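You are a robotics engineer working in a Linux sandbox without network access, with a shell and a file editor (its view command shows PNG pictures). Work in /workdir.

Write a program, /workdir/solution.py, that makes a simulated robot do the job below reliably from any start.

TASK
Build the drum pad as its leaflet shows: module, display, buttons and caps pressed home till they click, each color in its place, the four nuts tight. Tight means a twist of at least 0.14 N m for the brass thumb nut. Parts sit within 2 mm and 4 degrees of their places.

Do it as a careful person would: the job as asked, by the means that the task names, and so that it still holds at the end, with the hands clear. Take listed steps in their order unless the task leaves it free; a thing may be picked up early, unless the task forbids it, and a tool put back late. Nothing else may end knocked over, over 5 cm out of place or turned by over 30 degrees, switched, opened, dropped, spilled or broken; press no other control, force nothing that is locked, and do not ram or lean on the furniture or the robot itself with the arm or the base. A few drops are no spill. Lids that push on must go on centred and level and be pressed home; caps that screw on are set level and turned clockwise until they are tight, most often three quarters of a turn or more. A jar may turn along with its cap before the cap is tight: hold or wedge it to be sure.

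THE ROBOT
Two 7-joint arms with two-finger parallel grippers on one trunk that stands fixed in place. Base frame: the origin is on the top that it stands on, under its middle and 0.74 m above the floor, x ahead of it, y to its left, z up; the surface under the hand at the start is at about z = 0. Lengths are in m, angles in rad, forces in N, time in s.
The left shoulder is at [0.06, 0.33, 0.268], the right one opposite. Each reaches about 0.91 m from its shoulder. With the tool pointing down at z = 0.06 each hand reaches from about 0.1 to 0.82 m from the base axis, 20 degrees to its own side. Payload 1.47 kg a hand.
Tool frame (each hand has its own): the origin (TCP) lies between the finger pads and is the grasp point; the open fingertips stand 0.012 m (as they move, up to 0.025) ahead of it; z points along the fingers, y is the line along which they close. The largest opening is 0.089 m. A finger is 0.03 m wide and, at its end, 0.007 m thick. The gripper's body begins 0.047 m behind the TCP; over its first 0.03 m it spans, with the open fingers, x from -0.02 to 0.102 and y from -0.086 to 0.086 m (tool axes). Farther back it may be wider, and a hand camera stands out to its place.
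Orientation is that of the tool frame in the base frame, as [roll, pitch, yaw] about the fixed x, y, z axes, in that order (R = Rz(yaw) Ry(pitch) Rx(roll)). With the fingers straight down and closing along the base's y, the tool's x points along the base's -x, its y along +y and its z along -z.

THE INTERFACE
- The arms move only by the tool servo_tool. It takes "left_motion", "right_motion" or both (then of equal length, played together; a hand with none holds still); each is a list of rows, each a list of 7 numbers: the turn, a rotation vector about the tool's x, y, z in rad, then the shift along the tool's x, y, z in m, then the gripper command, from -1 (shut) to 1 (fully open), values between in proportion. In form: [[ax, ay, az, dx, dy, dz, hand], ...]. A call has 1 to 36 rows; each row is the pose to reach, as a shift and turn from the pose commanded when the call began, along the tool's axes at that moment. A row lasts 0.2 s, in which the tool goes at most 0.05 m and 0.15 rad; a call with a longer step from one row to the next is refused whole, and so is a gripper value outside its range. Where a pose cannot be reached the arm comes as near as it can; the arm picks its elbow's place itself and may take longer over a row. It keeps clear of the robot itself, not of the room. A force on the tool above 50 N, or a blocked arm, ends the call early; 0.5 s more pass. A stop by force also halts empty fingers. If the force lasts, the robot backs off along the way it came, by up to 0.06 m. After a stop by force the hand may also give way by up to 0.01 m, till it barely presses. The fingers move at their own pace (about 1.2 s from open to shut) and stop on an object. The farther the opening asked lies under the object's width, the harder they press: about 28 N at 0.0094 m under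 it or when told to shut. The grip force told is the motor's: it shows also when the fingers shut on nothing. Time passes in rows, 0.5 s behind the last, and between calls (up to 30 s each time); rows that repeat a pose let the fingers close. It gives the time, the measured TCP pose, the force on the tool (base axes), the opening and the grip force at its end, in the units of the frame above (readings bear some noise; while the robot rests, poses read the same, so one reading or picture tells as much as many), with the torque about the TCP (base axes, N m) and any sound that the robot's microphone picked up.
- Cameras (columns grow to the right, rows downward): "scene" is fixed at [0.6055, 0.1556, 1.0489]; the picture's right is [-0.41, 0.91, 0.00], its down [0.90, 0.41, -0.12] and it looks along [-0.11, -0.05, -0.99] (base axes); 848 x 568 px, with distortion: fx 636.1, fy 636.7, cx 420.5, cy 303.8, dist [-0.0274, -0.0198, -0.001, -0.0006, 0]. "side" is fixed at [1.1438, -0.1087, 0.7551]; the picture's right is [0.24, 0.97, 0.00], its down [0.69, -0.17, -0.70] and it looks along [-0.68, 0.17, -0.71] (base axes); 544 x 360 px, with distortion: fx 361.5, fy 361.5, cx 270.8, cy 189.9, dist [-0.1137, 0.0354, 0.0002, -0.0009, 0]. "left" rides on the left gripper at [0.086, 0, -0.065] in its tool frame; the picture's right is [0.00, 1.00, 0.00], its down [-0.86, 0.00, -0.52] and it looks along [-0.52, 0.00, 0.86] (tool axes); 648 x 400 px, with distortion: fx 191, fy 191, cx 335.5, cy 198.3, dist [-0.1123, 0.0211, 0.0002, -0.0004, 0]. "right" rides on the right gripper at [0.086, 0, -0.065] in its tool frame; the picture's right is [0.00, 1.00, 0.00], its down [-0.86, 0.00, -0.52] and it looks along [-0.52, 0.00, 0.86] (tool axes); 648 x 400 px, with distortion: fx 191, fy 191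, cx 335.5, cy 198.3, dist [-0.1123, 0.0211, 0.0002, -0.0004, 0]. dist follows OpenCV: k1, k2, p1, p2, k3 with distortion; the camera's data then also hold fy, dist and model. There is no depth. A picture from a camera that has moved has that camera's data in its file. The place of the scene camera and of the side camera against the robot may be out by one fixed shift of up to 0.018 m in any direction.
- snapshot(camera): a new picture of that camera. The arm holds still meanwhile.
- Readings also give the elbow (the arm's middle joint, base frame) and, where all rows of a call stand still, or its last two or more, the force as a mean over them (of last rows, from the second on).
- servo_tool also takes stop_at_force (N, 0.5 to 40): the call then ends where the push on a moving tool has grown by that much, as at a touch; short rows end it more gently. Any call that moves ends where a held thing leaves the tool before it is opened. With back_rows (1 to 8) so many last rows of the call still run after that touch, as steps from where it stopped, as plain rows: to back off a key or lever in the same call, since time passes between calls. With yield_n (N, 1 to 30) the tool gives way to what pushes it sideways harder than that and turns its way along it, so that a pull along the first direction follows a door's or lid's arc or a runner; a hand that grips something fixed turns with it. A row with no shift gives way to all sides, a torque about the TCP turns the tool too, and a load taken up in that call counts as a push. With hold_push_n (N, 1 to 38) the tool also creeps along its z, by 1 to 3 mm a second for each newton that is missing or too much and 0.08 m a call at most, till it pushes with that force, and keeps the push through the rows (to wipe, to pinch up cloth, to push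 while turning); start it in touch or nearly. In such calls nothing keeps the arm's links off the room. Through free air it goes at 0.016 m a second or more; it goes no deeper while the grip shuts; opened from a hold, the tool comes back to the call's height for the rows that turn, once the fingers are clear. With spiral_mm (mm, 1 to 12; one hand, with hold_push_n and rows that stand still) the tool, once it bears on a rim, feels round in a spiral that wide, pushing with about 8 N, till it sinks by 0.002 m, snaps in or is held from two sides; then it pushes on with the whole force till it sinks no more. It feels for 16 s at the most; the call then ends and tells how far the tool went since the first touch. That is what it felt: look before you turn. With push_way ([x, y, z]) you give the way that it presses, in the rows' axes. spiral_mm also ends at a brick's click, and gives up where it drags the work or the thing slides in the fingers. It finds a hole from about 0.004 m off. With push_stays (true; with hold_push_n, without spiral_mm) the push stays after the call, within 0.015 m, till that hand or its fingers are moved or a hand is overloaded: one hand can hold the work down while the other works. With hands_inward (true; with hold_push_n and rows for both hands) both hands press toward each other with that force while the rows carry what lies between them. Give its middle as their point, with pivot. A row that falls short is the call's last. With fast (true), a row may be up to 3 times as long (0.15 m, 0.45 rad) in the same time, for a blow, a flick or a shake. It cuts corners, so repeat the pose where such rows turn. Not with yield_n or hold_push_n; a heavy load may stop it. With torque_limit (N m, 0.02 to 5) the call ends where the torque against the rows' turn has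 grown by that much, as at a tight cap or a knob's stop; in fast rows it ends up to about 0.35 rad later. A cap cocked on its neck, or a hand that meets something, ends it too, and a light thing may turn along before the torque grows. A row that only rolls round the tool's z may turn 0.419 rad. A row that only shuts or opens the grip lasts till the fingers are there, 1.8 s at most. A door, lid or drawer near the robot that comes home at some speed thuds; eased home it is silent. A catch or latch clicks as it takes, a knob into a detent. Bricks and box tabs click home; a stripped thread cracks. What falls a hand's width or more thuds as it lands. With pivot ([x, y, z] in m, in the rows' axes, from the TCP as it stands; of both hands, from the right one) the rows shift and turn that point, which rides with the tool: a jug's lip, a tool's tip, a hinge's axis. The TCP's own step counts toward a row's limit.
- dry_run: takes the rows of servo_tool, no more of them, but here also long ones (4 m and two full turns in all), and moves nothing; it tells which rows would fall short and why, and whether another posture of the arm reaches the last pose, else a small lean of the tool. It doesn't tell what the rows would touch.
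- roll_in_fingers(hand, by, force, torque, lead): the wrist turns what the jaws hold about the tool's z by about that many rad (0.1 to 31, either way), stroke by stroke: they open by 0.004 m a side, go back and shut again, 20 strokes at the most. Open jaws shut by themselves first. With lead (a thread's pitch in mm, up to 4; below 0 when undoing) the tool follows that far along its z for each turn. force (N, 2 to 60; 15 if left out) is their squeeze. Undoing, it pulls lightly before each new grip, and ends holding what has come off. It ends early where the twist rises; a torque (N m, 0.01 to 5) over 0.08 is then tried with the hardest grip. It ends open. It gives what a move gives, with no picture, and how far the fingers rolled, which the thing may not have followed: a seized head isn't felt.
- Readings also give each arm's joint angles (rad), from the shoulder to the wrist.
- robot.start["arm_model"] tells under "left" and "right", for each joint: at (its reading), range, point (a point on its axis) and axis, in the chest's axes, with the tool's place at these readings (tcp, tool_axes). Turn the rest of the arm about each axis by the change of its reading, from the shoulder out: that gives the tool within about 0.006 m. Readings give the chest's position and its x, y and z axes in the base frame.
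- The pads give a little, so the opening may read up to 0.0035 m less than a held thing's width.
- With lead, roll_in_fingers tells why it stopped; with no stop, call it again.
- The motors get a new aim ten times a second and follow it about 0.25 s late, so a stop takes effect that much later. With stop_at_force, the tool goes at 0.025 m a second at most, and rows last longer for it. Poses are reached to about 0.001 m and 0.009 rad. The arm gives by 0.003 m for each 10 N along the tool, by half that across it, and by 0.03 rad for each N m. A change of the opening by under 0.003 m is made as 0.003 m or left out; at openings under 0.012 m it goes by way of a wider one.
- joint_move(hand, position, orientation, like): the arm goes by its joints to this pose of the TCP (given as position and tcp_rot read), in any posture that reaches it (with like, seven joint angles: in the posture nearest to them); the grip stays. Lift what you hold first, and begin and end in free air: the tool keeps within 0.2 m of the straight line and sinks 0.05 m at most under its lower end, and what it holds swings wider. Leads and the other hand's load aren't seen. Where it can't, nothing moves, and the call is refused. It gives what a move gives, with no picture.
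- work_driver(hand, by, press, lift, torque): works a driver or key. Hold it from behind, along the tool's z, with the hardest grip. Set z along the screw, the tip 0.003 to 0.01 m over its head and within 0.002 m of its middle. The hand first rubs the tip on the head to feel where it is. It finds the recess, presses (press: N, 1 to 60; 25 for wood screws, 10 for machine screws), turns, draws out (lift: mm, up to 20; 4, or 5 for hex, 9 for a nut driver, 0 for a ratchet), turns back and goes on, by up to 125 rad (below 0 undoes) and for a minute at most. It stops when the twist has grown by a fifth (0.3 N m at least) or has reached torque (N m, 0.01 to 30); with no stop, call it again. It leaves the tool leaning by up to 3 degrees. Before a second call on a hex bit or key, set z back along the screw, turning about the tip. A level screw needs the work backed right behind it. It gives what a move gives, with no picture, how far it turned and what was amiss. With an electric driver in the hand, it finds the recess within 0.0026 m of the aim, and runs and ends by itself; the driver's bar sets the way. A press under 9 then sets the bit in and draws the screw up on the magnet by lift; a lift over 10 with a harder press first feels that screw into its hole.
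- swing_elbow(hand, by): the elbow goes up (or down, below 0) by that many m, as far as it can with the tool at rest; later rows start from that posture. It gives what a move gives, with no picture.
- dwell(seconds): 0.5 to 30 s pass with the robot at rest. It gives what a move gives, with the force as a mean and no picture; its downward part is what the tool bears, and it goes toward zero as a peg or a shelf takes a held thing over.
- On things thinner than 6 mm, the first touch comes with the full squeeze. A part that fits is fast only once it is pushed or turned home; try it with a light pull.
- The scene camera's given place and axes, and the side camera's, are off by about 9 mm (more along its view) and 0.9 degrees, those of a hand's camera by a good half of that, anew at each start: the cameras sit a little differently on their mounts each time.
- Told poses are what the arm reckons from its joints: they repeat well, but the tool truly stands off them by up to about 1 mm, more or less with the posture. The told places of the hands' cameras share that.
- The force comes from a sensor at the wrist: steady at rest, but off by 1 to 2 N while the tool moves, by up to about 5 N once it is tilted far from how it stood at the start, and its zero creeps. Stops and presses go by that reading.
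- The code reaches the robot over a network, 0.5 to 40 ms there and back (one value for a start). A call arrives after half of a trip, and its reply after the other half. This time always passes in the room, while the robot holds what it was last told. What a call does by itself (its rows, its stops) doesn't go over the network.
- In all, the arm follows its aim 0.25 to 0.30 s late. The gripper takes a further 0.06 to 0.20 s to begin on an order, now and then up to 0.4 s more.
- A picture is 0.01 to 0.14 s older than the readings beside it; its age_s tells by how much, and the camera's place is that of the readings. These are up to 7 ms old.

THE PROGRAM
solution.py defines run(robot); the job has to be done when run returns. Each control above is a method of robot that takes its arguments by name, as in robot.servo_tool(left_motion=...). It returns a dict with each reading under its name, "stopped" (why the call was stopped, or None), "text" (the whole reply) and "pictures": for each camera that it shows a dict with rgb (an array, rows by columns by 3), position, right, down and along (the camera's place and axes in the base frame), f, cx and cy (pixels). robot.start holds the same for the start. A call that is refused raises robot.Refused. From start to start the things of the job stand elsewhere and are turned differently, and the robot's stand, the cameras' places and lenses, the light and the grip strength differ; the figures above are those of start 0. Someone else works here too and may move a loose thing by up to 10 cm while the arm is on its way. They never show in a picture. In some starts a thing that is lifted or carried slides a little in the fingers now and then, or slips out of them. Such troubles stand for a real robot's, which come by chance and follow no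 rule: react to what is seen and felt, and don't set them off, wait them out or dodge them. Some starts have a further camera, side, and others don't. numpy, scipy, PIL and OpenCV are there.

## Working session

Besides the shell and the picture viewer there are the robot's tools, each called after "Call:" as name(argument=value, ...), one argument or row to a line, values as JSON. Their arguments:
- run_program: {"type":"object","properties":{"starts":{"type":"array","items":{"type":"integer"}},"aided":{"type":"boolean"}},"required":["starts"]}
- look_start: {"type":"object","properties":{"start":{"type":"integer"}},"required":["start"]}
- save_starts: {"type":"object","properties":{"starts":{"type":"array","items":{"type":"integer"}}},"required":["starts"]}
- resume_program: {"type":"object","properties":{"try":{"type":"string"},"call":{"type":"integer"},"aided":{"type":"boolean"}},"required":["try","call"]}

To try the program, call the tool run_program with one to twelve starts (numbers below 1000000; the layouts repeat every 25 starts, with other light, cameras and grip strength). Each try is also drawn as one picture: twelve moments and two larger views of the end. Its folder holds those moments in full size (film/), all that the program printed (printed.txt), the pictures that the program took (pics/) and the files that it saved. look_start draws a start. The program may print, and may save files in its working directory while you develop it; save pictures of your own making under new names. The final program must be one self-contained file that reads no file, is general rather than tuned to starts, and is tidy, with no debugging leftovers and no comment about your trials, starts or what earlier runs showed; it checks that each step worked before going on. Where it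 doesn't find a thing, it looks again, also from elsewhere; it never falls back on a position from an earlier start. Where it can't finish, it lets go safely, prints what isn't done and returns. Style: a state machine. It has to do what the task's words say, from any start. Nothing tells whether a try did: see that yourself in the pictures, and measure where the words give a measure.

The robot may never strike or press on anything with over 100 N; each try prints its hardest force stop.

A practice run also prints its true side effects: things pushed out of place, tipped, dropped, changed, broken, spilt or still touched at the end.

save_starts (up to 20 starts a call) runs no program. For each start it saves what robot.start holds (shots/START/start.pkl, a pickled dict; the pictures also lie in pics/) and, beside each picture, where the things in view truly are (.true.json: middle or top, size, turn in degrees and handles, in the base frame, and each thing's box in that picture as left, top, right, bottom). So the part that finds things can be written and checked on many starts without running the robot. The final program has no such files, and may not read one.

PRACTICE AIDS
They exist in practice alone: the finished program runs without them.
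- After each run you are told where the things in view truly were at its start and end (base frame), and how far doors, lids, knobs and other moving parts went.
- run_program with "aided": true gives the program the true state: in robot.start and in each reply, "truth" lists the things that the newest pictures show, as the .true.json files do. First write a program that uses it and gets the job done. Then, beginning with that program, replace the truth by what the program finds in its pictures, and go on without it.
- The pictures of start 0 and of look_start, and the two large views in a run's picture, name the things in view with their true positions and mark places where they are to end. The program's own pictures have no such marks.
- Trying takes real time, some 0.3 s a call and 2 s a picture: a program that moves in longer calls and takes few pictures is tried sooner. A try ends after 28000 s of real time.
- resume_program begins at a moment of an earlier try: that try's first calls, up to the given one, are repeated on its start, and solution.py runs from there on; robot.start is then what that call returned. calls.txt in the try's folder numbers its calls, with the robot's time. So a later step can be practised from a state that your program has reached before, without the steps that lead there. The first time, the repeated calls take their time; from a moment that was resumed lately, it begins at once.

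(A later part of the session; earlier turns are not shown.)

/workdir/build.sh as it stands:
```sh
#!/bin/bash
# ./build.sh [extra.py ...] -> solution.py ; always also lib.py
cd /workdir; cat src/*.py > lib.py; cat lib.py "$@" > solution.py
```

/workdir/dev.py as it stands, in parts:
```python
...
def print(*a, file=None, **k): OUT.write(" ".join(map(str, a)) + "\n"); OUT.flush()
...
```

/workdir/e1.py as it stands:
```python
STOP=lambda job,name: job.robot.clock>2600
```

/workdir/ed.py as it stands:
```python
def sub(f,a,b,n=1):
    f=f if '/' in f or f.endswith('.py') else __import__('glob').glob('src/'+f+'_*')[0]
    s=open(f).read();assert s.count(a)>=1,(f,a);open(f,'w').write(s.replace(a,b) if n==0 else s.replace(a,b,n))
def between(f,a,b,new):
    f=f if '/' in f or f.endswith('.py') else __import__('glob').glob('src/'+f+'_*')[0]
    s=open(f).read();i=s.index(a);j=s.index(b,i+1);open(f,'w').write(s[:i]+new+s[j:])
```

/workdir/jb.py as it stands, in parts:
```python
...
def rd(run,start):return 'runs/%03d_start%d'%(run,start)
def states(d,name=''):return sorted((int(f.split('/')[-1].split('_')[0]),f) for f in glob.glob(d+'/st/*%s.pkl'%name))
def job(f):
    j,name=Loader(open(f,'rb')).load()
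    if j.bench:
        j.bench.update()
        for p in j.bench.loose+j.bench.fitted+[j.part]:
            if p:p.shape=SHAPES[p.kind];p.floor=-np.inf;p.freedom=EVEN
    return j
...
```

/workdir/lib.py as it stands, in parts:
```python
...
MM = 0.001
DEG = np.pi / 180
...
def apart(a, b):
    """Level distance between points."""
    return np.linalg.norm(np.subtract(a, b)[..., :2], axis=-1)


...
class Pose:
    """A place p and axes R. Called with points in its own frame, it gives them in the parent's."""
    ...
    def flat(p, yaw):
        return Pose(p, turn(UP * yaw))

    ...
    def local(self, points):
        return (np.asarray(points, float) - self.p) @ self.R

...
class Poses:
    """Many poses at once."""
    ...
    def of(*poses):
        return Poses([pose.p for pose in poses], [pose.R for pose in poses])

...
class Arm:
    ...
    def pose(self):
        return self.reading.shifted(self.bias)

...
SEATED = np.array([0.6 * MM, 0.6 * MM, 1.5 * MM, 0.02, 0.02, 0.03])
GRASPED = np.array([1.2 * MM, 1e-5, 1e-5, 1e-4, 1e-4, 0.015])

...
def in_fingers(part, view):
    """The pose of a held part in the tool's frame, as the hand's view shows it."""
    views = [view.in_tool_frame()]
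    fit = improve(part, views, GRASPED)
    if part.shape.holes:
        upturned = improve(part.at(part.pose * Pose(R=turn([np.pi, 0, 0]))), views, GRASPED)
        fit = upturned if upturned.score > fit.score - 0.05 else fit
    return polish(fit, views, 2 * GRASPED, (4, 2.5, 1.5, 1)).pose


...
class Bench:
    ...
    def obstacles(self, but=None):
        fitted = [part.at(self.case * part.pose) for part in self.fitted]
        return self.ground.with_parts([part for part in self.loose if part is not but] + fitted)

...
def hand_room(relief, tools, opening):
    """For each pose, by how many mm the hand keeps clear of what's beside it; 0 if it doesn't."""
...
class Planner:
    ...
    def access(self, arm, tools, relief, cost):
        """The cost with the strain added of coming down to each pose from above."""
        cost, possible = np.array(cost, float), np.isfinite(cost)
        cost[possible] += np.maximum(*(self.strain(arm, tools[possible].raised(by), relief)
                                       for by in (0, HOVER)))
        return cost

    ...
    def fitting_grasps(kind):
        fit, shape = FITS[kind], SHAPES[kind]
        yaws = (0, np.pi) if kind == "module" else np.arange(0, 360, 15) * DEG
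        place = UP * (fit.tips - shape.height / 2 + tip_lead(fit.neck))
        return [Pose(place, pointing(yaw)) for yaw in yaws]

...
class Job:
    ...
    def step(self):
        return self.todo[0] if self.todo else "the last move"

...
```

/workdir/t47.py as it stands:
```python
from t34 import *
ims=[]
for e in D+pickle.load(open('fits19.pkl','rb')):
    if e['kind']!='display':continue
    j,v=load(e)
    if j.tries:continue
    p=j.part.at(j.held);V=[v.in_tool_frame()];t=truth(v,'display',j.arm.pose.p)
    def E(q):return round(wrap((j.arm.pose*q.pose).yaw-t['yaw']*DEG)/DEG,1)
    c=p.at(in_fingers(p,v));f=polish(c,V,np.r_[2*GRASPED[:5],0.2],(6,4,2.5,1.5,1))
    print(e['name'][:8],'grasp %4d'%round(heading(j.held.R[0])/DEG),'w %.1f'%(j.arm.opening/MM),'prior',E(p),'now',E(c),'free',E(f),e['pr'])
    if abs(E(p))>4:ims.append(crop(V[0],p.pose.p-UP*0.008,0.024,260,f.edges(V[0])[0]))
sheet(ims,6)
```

View /workdir/v/a.png

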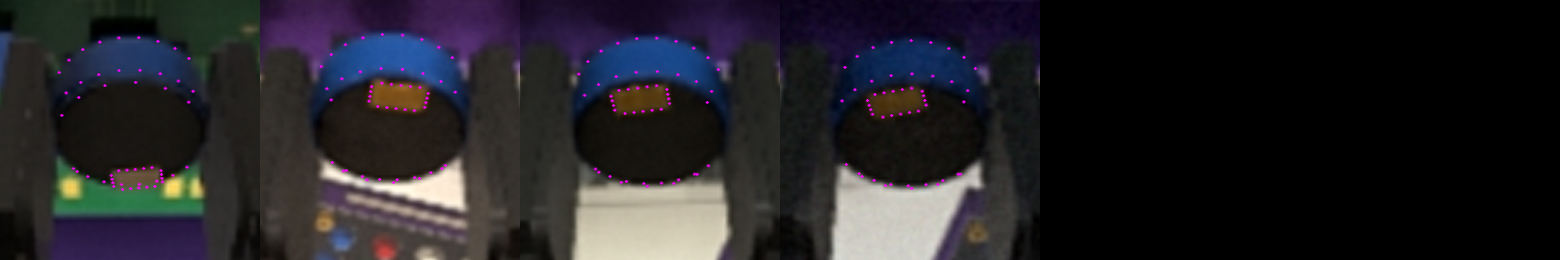

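```bash
cd /workdir && python3 - <<'E'
from ed import *
sub('e','GRASPED = np.array([1.2 * MM, 1e-5, 1e-5, 1e-4, 1e-4, 0.015])','GRASPED = np.array([1.2 * MM, 1e-5, 1e-5, 1e-4, 1e-4, 0.1])')
sub('e','2 * GRASPED, (4, 2.5, 1.5, 1))','2 * GRASPED, (6, 4, 2.5, 1.5, 1) if part.shape.box else (4, 2.5, 1.5, 1))')
E
./build.sh dev.py e1.py; export OMP_NUM_THREADS=1; python3 t47.py | awk '{print $(NF-3)}' | tr '\n' ' '; cat > t48.py <<'E'
from jb import *
d=rd(19,60)
for n,f in states(d,'take_part'):
    j=job(f)
    if j.step.kind!='display':continue
    P=j.planner;part=j.part;step=j.step
    print(n,part.pose.p,round(part.pose.yaw/DEG),np.array([apart(part.pose.p,a.shoulder) for a in j.arms]),j.bench.mat.local(part.pose.p))
    seat,grasps=j.bench.case*step.place,P.fitting_grasps(part.kind);rel=j.bench.obstacles(part)
    room=hand_room(rel,Poses.of(*(seat*g for g in grasps)),0.038);k=room>0
    for nm,pose in(('pick',part.pose),('put',seat)):
        T=Poses.of(*(Pose.flat(pose.p,pose.yaw)*g for g in grasps))[k];print('  ',nm,hand_room(rel,T,0.038),[(a.side,P.access(a,T,rel,np.zeros(len(T))).round(1)) for a in j.arms])
E
python3 t48.py; ./lg 19 60 | awk '/^#603 /{p=1} /^#76[0-9] /{p=0} p' | grep -v "board\|plate\|pressed\|recover" | cut -c1-140; ./lg 19 67 1205 1222 | cut -c1-330; grep "#1216 " runs/019_start67/out.txt
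```

```text
-0.4 -0.1 0.2 -0.3 0.5 0.5 0.7 0.2 0.1 0.8 0.2 1.3 -0.3 -1.7 -1.5 -0.5 0.7 0.1 0.4 0.7 -0.2 -0.5 0.3 -1.0 -0.8 -0.0 -0.4 0.3 105 [ 0.48 -0.15  0.02] 132 [0.46 0.64] [-0.14  0.    0.02]
   pick [0. 0.] [('right', array([1.2, 0.4])), ('left', array([0.1, 0.2]))]
   put [2. 2.] [('right', array([0.4, 0.2])), ('left', array([0.2, 0.1]))]
117 [ 0.61 -0.1   0.02] -159 [0.6 0.7] [-0.09 -0.13  0.02]
   pick [0. 0.] [('right', array([0.2, 0.2])), ('left', array([0.1, 0.4]))]
   put [2. 2.] [('right', array([0.4, 0.2])), ('left', array([0.2, 0.1]))]
129 [ 0.61 -0.1   0.02] -166 [0.6 0.7] [-0.09 -0.13  0.02]
   pick [0. 0.] [('right', array([0.2, 0.2])), ('left', array([0.1, 0.2]))]
   put [2. 2.] [('right', array([0.4, 0.2])), ('left', array([0.2, 0. ]))]
142 [ 0.61 -0.1   0.02] -152 [0.6 0.7] [-0.09 -0.13  0.02]
   pick [2. 0.] [('right', array([0.2, 0.2])), ('left', array([0. , 0.7]))]
   put [2. 2.] [('right', array([0.4, 0.2])), ('left', array([0.2, 0.1]))]
#603 891.0 search the red button at (-72, -8)
#629 912.4 inspect the red button at (-72, -8)
SETBACK the red button at (-72, -8) there is no way to take it
#636 951.3 inspect the red button at (-72, -8)
SETBACK the red button at (-72, -8) there is no way to take it
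#644 963.0 inspect the red button at (-72, -8)
SETBACK the red button at (-72, -8) there is no way to take it
#653 975.7 inspect the red button at (-72, -8)
SETBACK the red button at (-72, -8) there is no way to take it
#660 987.2 inspect the red button at (-72, -8)
SETBACK the red button at (-72, -8) there is no way to take it
#667 997.9 inspect the red button at (-72, -8)
SETBACK the red button at (-72, -8) there is no way to take it
#678 1012.1 inspect the red button at (-72, -8)
 part sc 0.73 lead 0.32 tilt 84 l stage c8.8 pick(l-7 r0) put(l70 R0.46) ERR [ 1.32 -1.02 -0.49] tilt 84.0/84 yaw 113.58
#682 1018.6 take_part the red button at (-72, -8)
#685 1027.4 set_down the red button at (-72, -8)
#695 1045.6 inspect the red button at (-72, -8)
 part sc 0.93 lead 0.33 tilt 0 l FIT c0.4 pick(l0 r0) put(l0 R0.60) ERR [ 2.02 -0.33 0.25] tilt 0.0/0 yaw -77.03
#699 1050.6 take_part the red button at (-72, -8)
#703 1057.0 fit_part the red button at (-72, -8)
 in_fingers [-0.2 0. ]
 held [ 0.19 0.02 37.86] [-0. 0. 0.13] ERR [ 1.57 -0.12 -0.55] tilt 0.1/0 yaw -77.68
 height -0.1 clicked True xy [-1.17 0.44]
#718 1074.4 press the red button at (-72, -8)
#719 1075.4 inspect the yellow button at (-24, -8)
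 part sc 0.78 lead 0.15 tilt 0 l FIT c0.3 pick(l0 r0) put(l0 R0.57) ERR [ 1.11 -0.56 0.25] tilt 0.0/0 yaw -90.00
#723 1080.3 take_part the yellow button at (-24, -8)
SETBACK the yellow button at (-24, -8) the fingers didn't close on it as they should
#731 1094.4 inspect the yellow button at (-24, -8)
#740 1107.9 search the yellow button at (-24, -8)
 #1205 1763.0 r n6 [ 434.1 -181.6 86.6] w18.9 F [-0.3, 0.8, 0.0] Tz 0.01 {saf: 4} {row 6: F was asked; the commanded }
 #1206 1763.7 r n1 [ 434.9 -181.1 86.4] w18.9 F [-1.9, 0.4, 6.0] Tz 0.02 
 #1207 1764.5 r n1 [ 435.2 -181.1 86.2] w18.9 F [-6.3, -0.4, 14.9] Tz 0.01 
 #1208 1765.2 r n1 [ 435.2 -181. 86.1] w18.9 F [-6.6, -0.6, 20.3] Tz 0.01 
 #1209 1765.9 r n1 [ 435.3 -180.6 84.2] w18.9 F [-6.4, -1.7, 22.1] Tz 0.02 
 #1210 1766.7 r n1 [ 435.2 -180.8 82.2] w18.9 F [-6.0, -0.8, 22.6] Tz -0.02 {heard: snap}
 #1211 1767.4 r n1 [ 435.1 -180.9 82.2] w18.9 F [-0.7, 0.7, 0.0] Tz 0.01 
 pressed calls 7 over floor -1.0 True
 height -3.0 clicked True xy [-0.79 -0.38]
 #1212 1768.4 r n1 [ 435.2 -180.8 82.1] w26.3 F [-0.2, 0.9, -0.4] Tz 0.02 
STATE #1212 1768.4 press the red cap at (-72, 52) wall 3899
 #1213 1769.3 r n2 [ 435.1 -181. 116.9] w26.3 F [-0.2, 0.9, -0.4] Tz 0.02 
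STATE #1213 1769.3 inspect the yellow cap at (-38, 52) wall 3900
 #1214 1772.7 r n7 [ 671.9 -322. 62.2] w55.5 F [-0.3, 0.8, -0.5] Tz 0.04 
 #1215 look right
 #1216 1775.7 r n11 [ 666.3 -469.8 96.1] w55.5 F [-0.3, 1.2, -0.1] Tz -0.12 {row 11: the arm was blocked (upper arm on something outside); the commanded , the right upper arm le: }
SETBACK the yellow cap at (-38, 52) the right arm was stopped on its way
Setback with the yellow cap at (-38, 52): the right arm was stopped on its way.
STATE #1216 1775.7 recover the yellow cap at (-38, 52) wall 3908
 #1217 1776.6 r n2 [ 666. -469.9 95.3] w55.5 F [-0.4, 0.9, -0.4] Tz -0.1 
 #1218 1777.3 r n1 [ 665.7 -469.9 118.4] w55.5 F [-0.5, 0.9, -0.5] Tz -0.11 
 #1219 1779.5 r n7 [ 305. -443.4 358.9] w88.8 F [-0.3, 0.8, -0.5] Tz 0.02 
 #1220 1780.9 r swing n0 [ 305. -443.6 358.5] w88.8 F [-0.3, 0.7, -0.5] Tz 0.01 {hand: right, by: 0.3} 
STATE #1220 1780.9 inspect the yellow cap at (-38, 52) wall 3914
 #1221 1784.4 r n7 [ 670.9 -319.1 98.6] w55.9 F [-0.5, 1.9, -1.2] Tz 0.01 
 #1222 1785.5 r n3 [ 671.4 -322. 61.5] w55.9 F [-0.5, 0.7, -0.5] Tz 0.04 
     #1216 1775.7 r servo n11 [ 666.3 -469.8   96.1] w55.5 F [-0.3, 1.2, -0.1] Tz -0.12  {'stopped': 'stopped in row 11: the arm was blocked (upper arm on something outside); the commanded ', 'the right upper arm le': ''}
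STATE #1216 1775.7 recover the yellow cap at (-38, 52) wall 3908
```

```bash
cd /workdir && ls && wc -l src/*.py
```

```text
base.py
build.sh
cal.py
dev.py
disp.pkl
ds.py
e1.py
ed.py
fitdev.py
fits18.pkl
fits19.pkl
ih.py
inhand.pkl
jb.py
leaf.pkl
lg
lib.py
mk33.py
nuts.pkl
o34.pkl
o36.pkl
out.txt
par1.pkl
pics
rec.py
runs
shots
show.sh
sm
solution.py
src
src_c6
start0
t.py
t10.py
t11.py
t12.py
t13.py
t14.py
t15.py
t16.py
t2.py
t20.py
t21.py
t22.py
t23.py
t24.py
t25.py
t26.py
t27.py
t28.py
t29.py
t3.py
t30.py
t31.py
t32.py
t33.py
t34.py
t35.py
t36.py
t37.py
t38.py
t39.py
t4.py
t40.py
t41.py
t42.py
t43.py
t44.py
t45.py
t46.py
t47.py
t48.py
t5.py
t6.py
t7.py
t8.py
t9.py
truth.py
v
vis.py
   208 src/a_geometry.py
   238 src/b_kit.py
   231 src/c_view.py
   243 src/d_arm.py
   296 src/e_parts.py
   211 src/f_bench.py
   260 src/g_plan.py
   408 src/h_job.py
  2095 total
```

```bash
cd /workdir && cat src/g_plan.py
```

```text
# ------------------------------------------------------------------------------------------------
# Planning
# ------------------------------------------------------------------------------------------------

HOVER = 0.05
CEILING = 0.075
GAP = 4 * MM
LEANS = np.array([-15, 70]) * DEG
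BOWL = np.vstack([ring(0, 0, -60 * np.cos(a), 60 * np.sin(a), 8)[:, :3] for a in (0.3, 0.8, 1.4)])


def hand_room(relief, tools, opening):
    """For each pose, by how many mm the hand keeps clear of what's beside it; 0 if it doesn't."""
    room, skin = np.zeros(len(tools)), hand_skin(round(opening, 3))
    for first in range(0, len(tools), 200):
        left = np.arange(first, min(first + 200, len(tools)))
        points = tools[left](skin)
        for margin in (2, 3, 5, 8, 12):
            clear = (points[..., 2] - relief.widened(margin)(points) > 1.2 * MM).all(1)
            left, points = left[clear], points[clear]
            room[left] = margin
    return room


def cramped(room):
    """The cost of having so little room."""
    return np.where(room > 0, 12 / np.maximum(room, 1) ** 2, np.inf)


class Planner:
    """Finds paths, viewpoints and grasps that are in reach and clear of what's on the bench."""

    def __init__(self, bench, arms):
        self.bench, self.arms = bench, arms

    def strain(self, arm, tools, relief):
        """A cost for each pose: low in a comfortable posture, endless if the arm can't be there."""
        if not len(tools):
            return np.zeros(0)
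        joints, easy = arm.postures(tools)
        _, points, axes = arm.forward(joints)
        other, = (a for a in self.arms if a is not arm)
        edge = self.bench.leaflet(line(LEAFLET[2], LEAFLET[3], 40)[:, :3])

        def to_edge(first, last, shift=0):
            link = points[:, [first]] + np.linspace(0, 1, 14)[:, None] * np.diff(points[:, [first, last]], 1, 1)
            return np.linalg.norm((link + shift)[:, :, None] - edge, axis=3).min((1, 2))

        inward = axes[:, 1:2] * -np.sign(axes[:, 1:2, 1:2] * arm.shoulder[1])
        gap = np.min([to_edge(1, 2, 0.065 * inward), to_edge(1, 2) + 0.012,
                      to_edge(3, 5) - 0.012 - 0.04 * ramp(abs(joints[:, 4]), 0.2, 1)], 0)
        wrist = np.stack([points[:, 5] + 0.025 * axes[:, 5], points[:, 5] - 0.025 * axes[:, 5],
                          points[:, 6], points[:, 6] - 0.09 * tools.R[:, :, 2],
                          0.7 * points[:, 5] + 0.3 * points[:, 3]], 1)
        hand = tools(np.vstack([box_points(*box, 0.05) for box in hand_boxes(0.06)[4:]]))
        clear = np.min([apart(hand, column).min(1) for column in (arm.shoulder, other.shoulder)]
                       + [apart(wrist, column).min(1) - size for column, size in (
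                           (other.shoulder, 0.075), (other.home.p, 0.08), (np.zeros(3), 0.005))], 0)
        wrist = wrist[:, :, None] + BOWL
        easy &= (wrist[..., 2] > relief.widened(12)(wrist)).all((1, 2)) & (gap > 0.058) & (clear > 0.105)
        cost = (25 * ramp(gap, 0.08, 0.058) ** 2 + 4 * ramp(clear, 0.16, 0.1)
                + ramp(joints[:, 3], 0.9, 0.4) + ramp(joints[:, 3], 2.7, 3.1)
                + ramp(joints[:, 5], 0.7, 0.3) + ramp(np.abs(joints[:, [4, 6]]).max(1), 2.5, 3)
                + 0.08 * np.abs(joints - arm.joints)[:, [0, 4, 6]].sum(1) + 0.4 * np.abs(joints[:, 4]))
        return np.where(easy, cost, np.inf)

    def access(self, arm, tools, relief, cost):
        """The cost with the strain added of coming down to each pose from above."""
        cost, possible = np.array(cost, float), np.isfinite(cost)
        cost[possible] += np.maximum(*(self.strain(arm, tools[possible].raised(by), relief)
                                       for by in (0, HOVER)))
        return cost

    def route(self, arm, goal, load):
        """A path round the shoulder from above the arm's aim to above goal, over everything."""
        relief = self.bench.obstacles()
        skin = np.vstack([load] + [hand_skin(round(w, 3)) for w in np.linspace(arm.opening, arm.grip, 3)])
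        routes = []
        for ease in (0, 0.4, 1):
            tools = arm.arc(goal, ease)
            points = tools(skin)
            rises = (np.maximum(relief.widened(12)(points) + 0.015, CEILING) - points[..., 2]).max(1)
            rises[[0, -1]] = np.maximum(rises[[0, -1]], 0)
            tools = tools.raised(upper_hull(tools.p[:, 2] + rises) - tools.p[:, 2])
            routes.append((np.isinf(self.strain(arm, tools, relief)[1:-1]).sum(), tools))
            if not routes[-1][0]:
                break
        return list(min(routes, key=lambda route: route[0])[1])

    def viewpoint(self, arm, point, height, yaw=None, side=None, unlike=()):
        """A tool pose with the camera at height and point in the free part of its picture.

        It is turned toward yaw, looks from the direction side, or differs from the views unlike.
        """
        slants = np.array([(0, 0.25), (15, 0.1), (0, 0.7), (30, -0.1), (35, -0.5), (45, -0.8)])
        yaws, kinds = combinations(arm.azimuth(point) + np.arange(-170, 171, 20) * DEG, range(6))
        lean, ahead = slants[kinds].T
        rays = UP + ahead[:, None] * level(yaws)
        axes = pointing(yaws, lean * DEG)
        tools = Poses(point + rays * (height - point[2]) - axes @ MOUNT.p, axes)
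        relief = self.bench.obstacles()
        cost = 2 * cramped(hand_room(relief, tools.raised(-0.015), FULL_OPENING))
        if yaw is not None:
            cost += 0.5 * kinds + 4 * np.abs(wrap(yaws - yaw))
        if side is not None:
            cost += 6 * np.linalg.norm(unit(rays) - unit(UP + side), axis=1)
        for other in unlike:
            cost += 3 * ramp(np.linalg.norm(unit(rays) - unit(other - point), axis=1), 0.75, 0)
        cost += self.strain(arm, tools, relief)
        return tools[cost.argmin()] if np.isfinite(cost.min()) else None

    def carry(self, thing, seat, grasps, costs, opening, keyed=True, but=None):
        """The best plan to take what is at pose thing by one of the grasps and bring it to seat."""
        picks, puts = (Poses.of(*(pose * grasp for grasp in grasps)) for pose in (thing, seat))
        relief, plans = self.bench.obstacles(but), []
        rooms = [cramped(hand_room(relief, tools, opening)) if but else np.zeros(len(grasps))
                 for tools in (picks, puts)]
        for arm in self.arms:
            take, put = (self.access(arm, tools, relief, room + costs)
                         for tools, room in zip((picks, puts), rooms))
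            change = np.abs(arm.polar(picks)[2][:, None] - arm.polar(puts)[2])
            cost = take[:, None] + put + 0.1 * change
            if keyed:
                cost[~np.eye(len(grasps), dtype=bool)] = np.inf
            first, second = np.unravel_index(cost.argmin(), cost.shape)
            plans.append(Plan(arm, picks[first], puts[second], opening, cost.min(), True))
        return cheapest(plans)

    def for_panel(self, step):
        """The board is held by its chip, the plate by the web between two of its holes."""
        if step.kind == "board":
            opening, quarters = 0.02 + 2 * GAP, np.arange(4)
            grasps = [Pose((0, 0.019, 0.003 + tip_lead(0.02)), pointing(k * np.pi / 2)) for k in quarters]
            costs = 0.3 * (quarters % 2)
        else:
            opening, grasps, costs = 0.024 + 2 * GAP, [], [0, 1, 1, 1]
            for side, lean in ((-1, -16), (1, -16), (-1, 18), (1, 18)):
                axes = pointing(side * np.pi / 2, lean * DEG)
                corner = np.array([0, -8 - 4.5 * side / np.tan(2 * lean * DEG), -4.5]) * MM
                grasps.append(Pose(corner - axes @ [-np.sign(lean) * PAD, 0, tip_lead(0.024)], axes))
        return self.carry(self.bench.panels[step.kind], self.bench.case * step.place, grasps,
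                          np.array(costs), opening)

    @staticmethod
    def fitting_grasps(kind):
        fit, shape = FITS[kind], SHAPES[kind]
        yaws = (0, np.pi) if kind == "module" else np.arange(0, 360, 15) * DEG
        place = UP * (fit.tips - shape.height / 2 + tip_lead(fit.neck))
        return [Pose(place, pointing(yaw)) for yaw in yaws]

    def for_part(self, part, step, staged):
        """A plan to fit the part, or else to set it down so that it is nearer to that."""
        seat, grasps = self.bench.case * step.place, self.fitting_grasps(part.kind)
        plan = None
        if part.pose.tilt < 7 * DEG:
            plan = self.carry(Pose.flat(part.pose.p, part.pose.yaw), seat, grasps, np.zeros(len(grasps)),
                              FITS[part.kind].neck + 2 * GAP, bool(part.shape.box), part)
        if plan and (plan.cost < 6 or staged):
            return plan
        relief, puts = self.bench.obstacles(part), Poses.of(*(seat * grasp for grasp in grasps))
        fitters = [arm for arm in self.arms if np.isfinite(self.strain(arm, puts, relief)).any()]
        return cheapest([plan, self.staging(part, relief, fitters)])

    @staticmethod
    def moving_grasps(part):
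        """Tool poses that hold the part well enough to move it, with their widths and costs."""
        fit, pose = FITS[part.kind], part.pose
        if part.kind == "module":
            ways, widths = np.vstack([pose.R.T[:2], -pose.R.T[:2]]), np.tile([0.046, fit.width], 2)
        else:
            first = unit(np.cross(UP, pose.axis) + 1e-6 * pose.R[:, 1])
            ways = np.array([turn(pose.axis * a * DEG) @ first for a in range(0, 360, 15)])
            widths = np.full(len(ways), fit.width)
        way, lean, along, depth = combinations(
            np.flatnonzero(np.abs(ways[:, 2]) < 0.53), np.array([-15, -8, 0, 12, 25, 40, 55]) * DEG,
            np.array([6, 0, -6, -9, -12]) * MM, np.array([3, 4.5, 6, 8, 11]) * MM)
        down = unit(ways[:, 2:] * ways - UP)
        axes = np.stack([np.cross(ways, down), ways, down], 2)[way]
        axes = axes @ Rotation.from_rotvec(np.outer(lean, [0, 1, 0])).as_matrix()
        leads = np.array([tip_lead(width) for width in widths])[way]
        contact = np.c_[along, 0 * along, leads - depth]
        waist = pose(UP * (fit.waist - part.shape.height / 2 + fit.band / 3 * pose.axis[2]))
        cost = (2.5 * ramp(depth, 8 * MM, 2 * MM) ** 2 + 1.2 * (along / (12 * MM)) ** 2
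                + 2 * np.abs(ways[way, 2]) + 0.5 * np.abs(lean) + 10 * (widths[way] - fit.width))
        return Poses(waist - np.einsum("nij,nj->ni", axes, contact), axes), widths[way], cost

    def staging(self, part, relief, fitters):
        """A plan to stand the part upright on the mat, or else to lay it where that can be done."""
        tools, widths, cost = self.moving_grasps(part)
        for width in np.unique(widths):
            cost[widths == width] += cramped(hand_room(relief, tools[widths == width], width + 2 * GAP))
        costs = np.array([self.access(arm, tools, relief, cost) for arm in self.arms])
        axis = part.pose.axis @ tools.R
        skin, hand = part.skin, hand_skin(round(widths.min(), 3))
        lying = {"button": 84, "cap": 90, "nut": 90}.get(part.kind, 0) * DEG
        options = []
        for tilt in (0, lying, -lying) if lying and part.pose.tilt > 45 * DEG else (0,):
            wanted = wrap(np.arctan2(axis[:, 0], -axis[:, 2]) - tilt)
            lean = np.clip(wanted, *LEANS)
            rest = np.abs(wanted - lean) / DEG / (12 if part.kind == "button" else 24)
            up = np.c_[np.sin(lean), 0 * lean, -np.cos(lean)]
            turned_up = np.einsum("nij,nj->ni", tools.R, up)
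            foot = (skin @ turned_up.T).min(0) - (tools.p * turned_up).sum(1)
            drop = np.maximum(foot - (hand @ up.T).min(0) + 1.5 * MM, 0)
            extra = np.where((rest < 1) & (drop < 3 * MM) & (lying > 0 or rest == 0),
                             20 * bool(tilt) + 3 * rest ** 2 + drop / MM + 0.5 * np.abs(lean), np.inf)
            options += [(cost[k] + extra[k], arm, k, tilt, lean[k], drop[k] - foot[k])
                        for arm, cost in zip(self.arms, costs) for k in np.flatnonzero(cost + extra < 99)]
        best, tried = None, set()
        for cost, arm, k, tilt, lean, height in sorted(options, key=lambda option: option[0]):
            if best and cost + 6 > best.cost:
                break
            if (arm, tilt, round(lean / 0.15)) not in tried:
                tried.add((arm, tilt, round(lean / 0.15)))
                plan = Plan(arm, tools[k], None, widths[k] + 2 * GAP, cost + 4, False)
                self.find_spot(plan, tools[k].inverse() * part.pose, lean, height, relief, fitters)
                best = cheapest([best, plan])
        return best

    def set_aside(self, arm, held, opening):
        """A plan to put down the part that the arm holds at the pose held."""
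        lean = np.clip(np.arctan2(held.pose.axis[0], -held.pose.axis[2]), *LEANS)
        height = -(np.vstack([held.skin, hand_skin(round(opening, 3))]) @ pointing(0, lean)[2]).min()
        plan = Plan(arm, arm.aim, None, opening, 0, False)
        self.find_spot(plan, held.pose, lean, height + 1.5 * MM, self.bench.obstacles(), [arm])
        return cheapest([plan])

    def find_spot(self, plan, held, lean, height, relief, fitters):
        """Completes a plan with a free place on the mat, where the tool stands so high over it."""
        u, v = combinations(np.arange(-0.39, 0.391, 0.03), np.arange(-0.15, 0.081, 0.025))
        spots = self.bench.mat(np.c_[u, v, 0 * u])
        around = np.vstack([ring(0, 0, 0, r, 1 + r // 2)[:, :3] for r in (0, 12, 24, 34)])
        spots = spots[(relief.widened(8)(spots[:, None] + around) < MAT + MM).all(1)]
        spot, twist = combinations(range(len(spots)), np.arange(-165, 166, 15) * DEG)
        spots = spots[spot]
        axes = pointing(plan.arm.azimuth(spots) + twist, lean)
        tools = Poses((spots - axes @ held.p) * [1, 1, 0], axes).raised(MAT + height)
        top = axes @ held.axis
        handy = [(np.abs(apart(spots, arm.shoulder) - 0.44) < 0.17)
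                 & ((top[:, 2] > 0.7) | (np.abs(wrap(heading(top) - arm.azimuth(spots))) < 2.2))
                 for arm in fitters or self.arms]
        cost = (cramped(hand_room(relief, tools, plan.opening)) * 2 + 8 * ~np.any(handy, 0)
                + 3 * apart(spots, plan.pick.p))
        cost = self.access(plan.arm, tools, relief, cost)
        plan.cost += cost.min(initial=np.inf)
        if np.isfinite(plan.cost):
            plan.put = tools[cost.argmin()]


class Plan:
    """An arm takes a thing at the tool pose pick, and at put fits it (final) or sets it down."""

    def __init__(self, arm, pick, put, opening, cost, final):
        self.arm, self.pick, self.put, self.opening = arm, pick, put, opening
        self.cost, self.final = cost, final


def cheapest(plans):
    return min((plan for plan in plans if plan and np.isfinite(plan.cost)),
               key=lambda plan: plan.cost, default=None)
```

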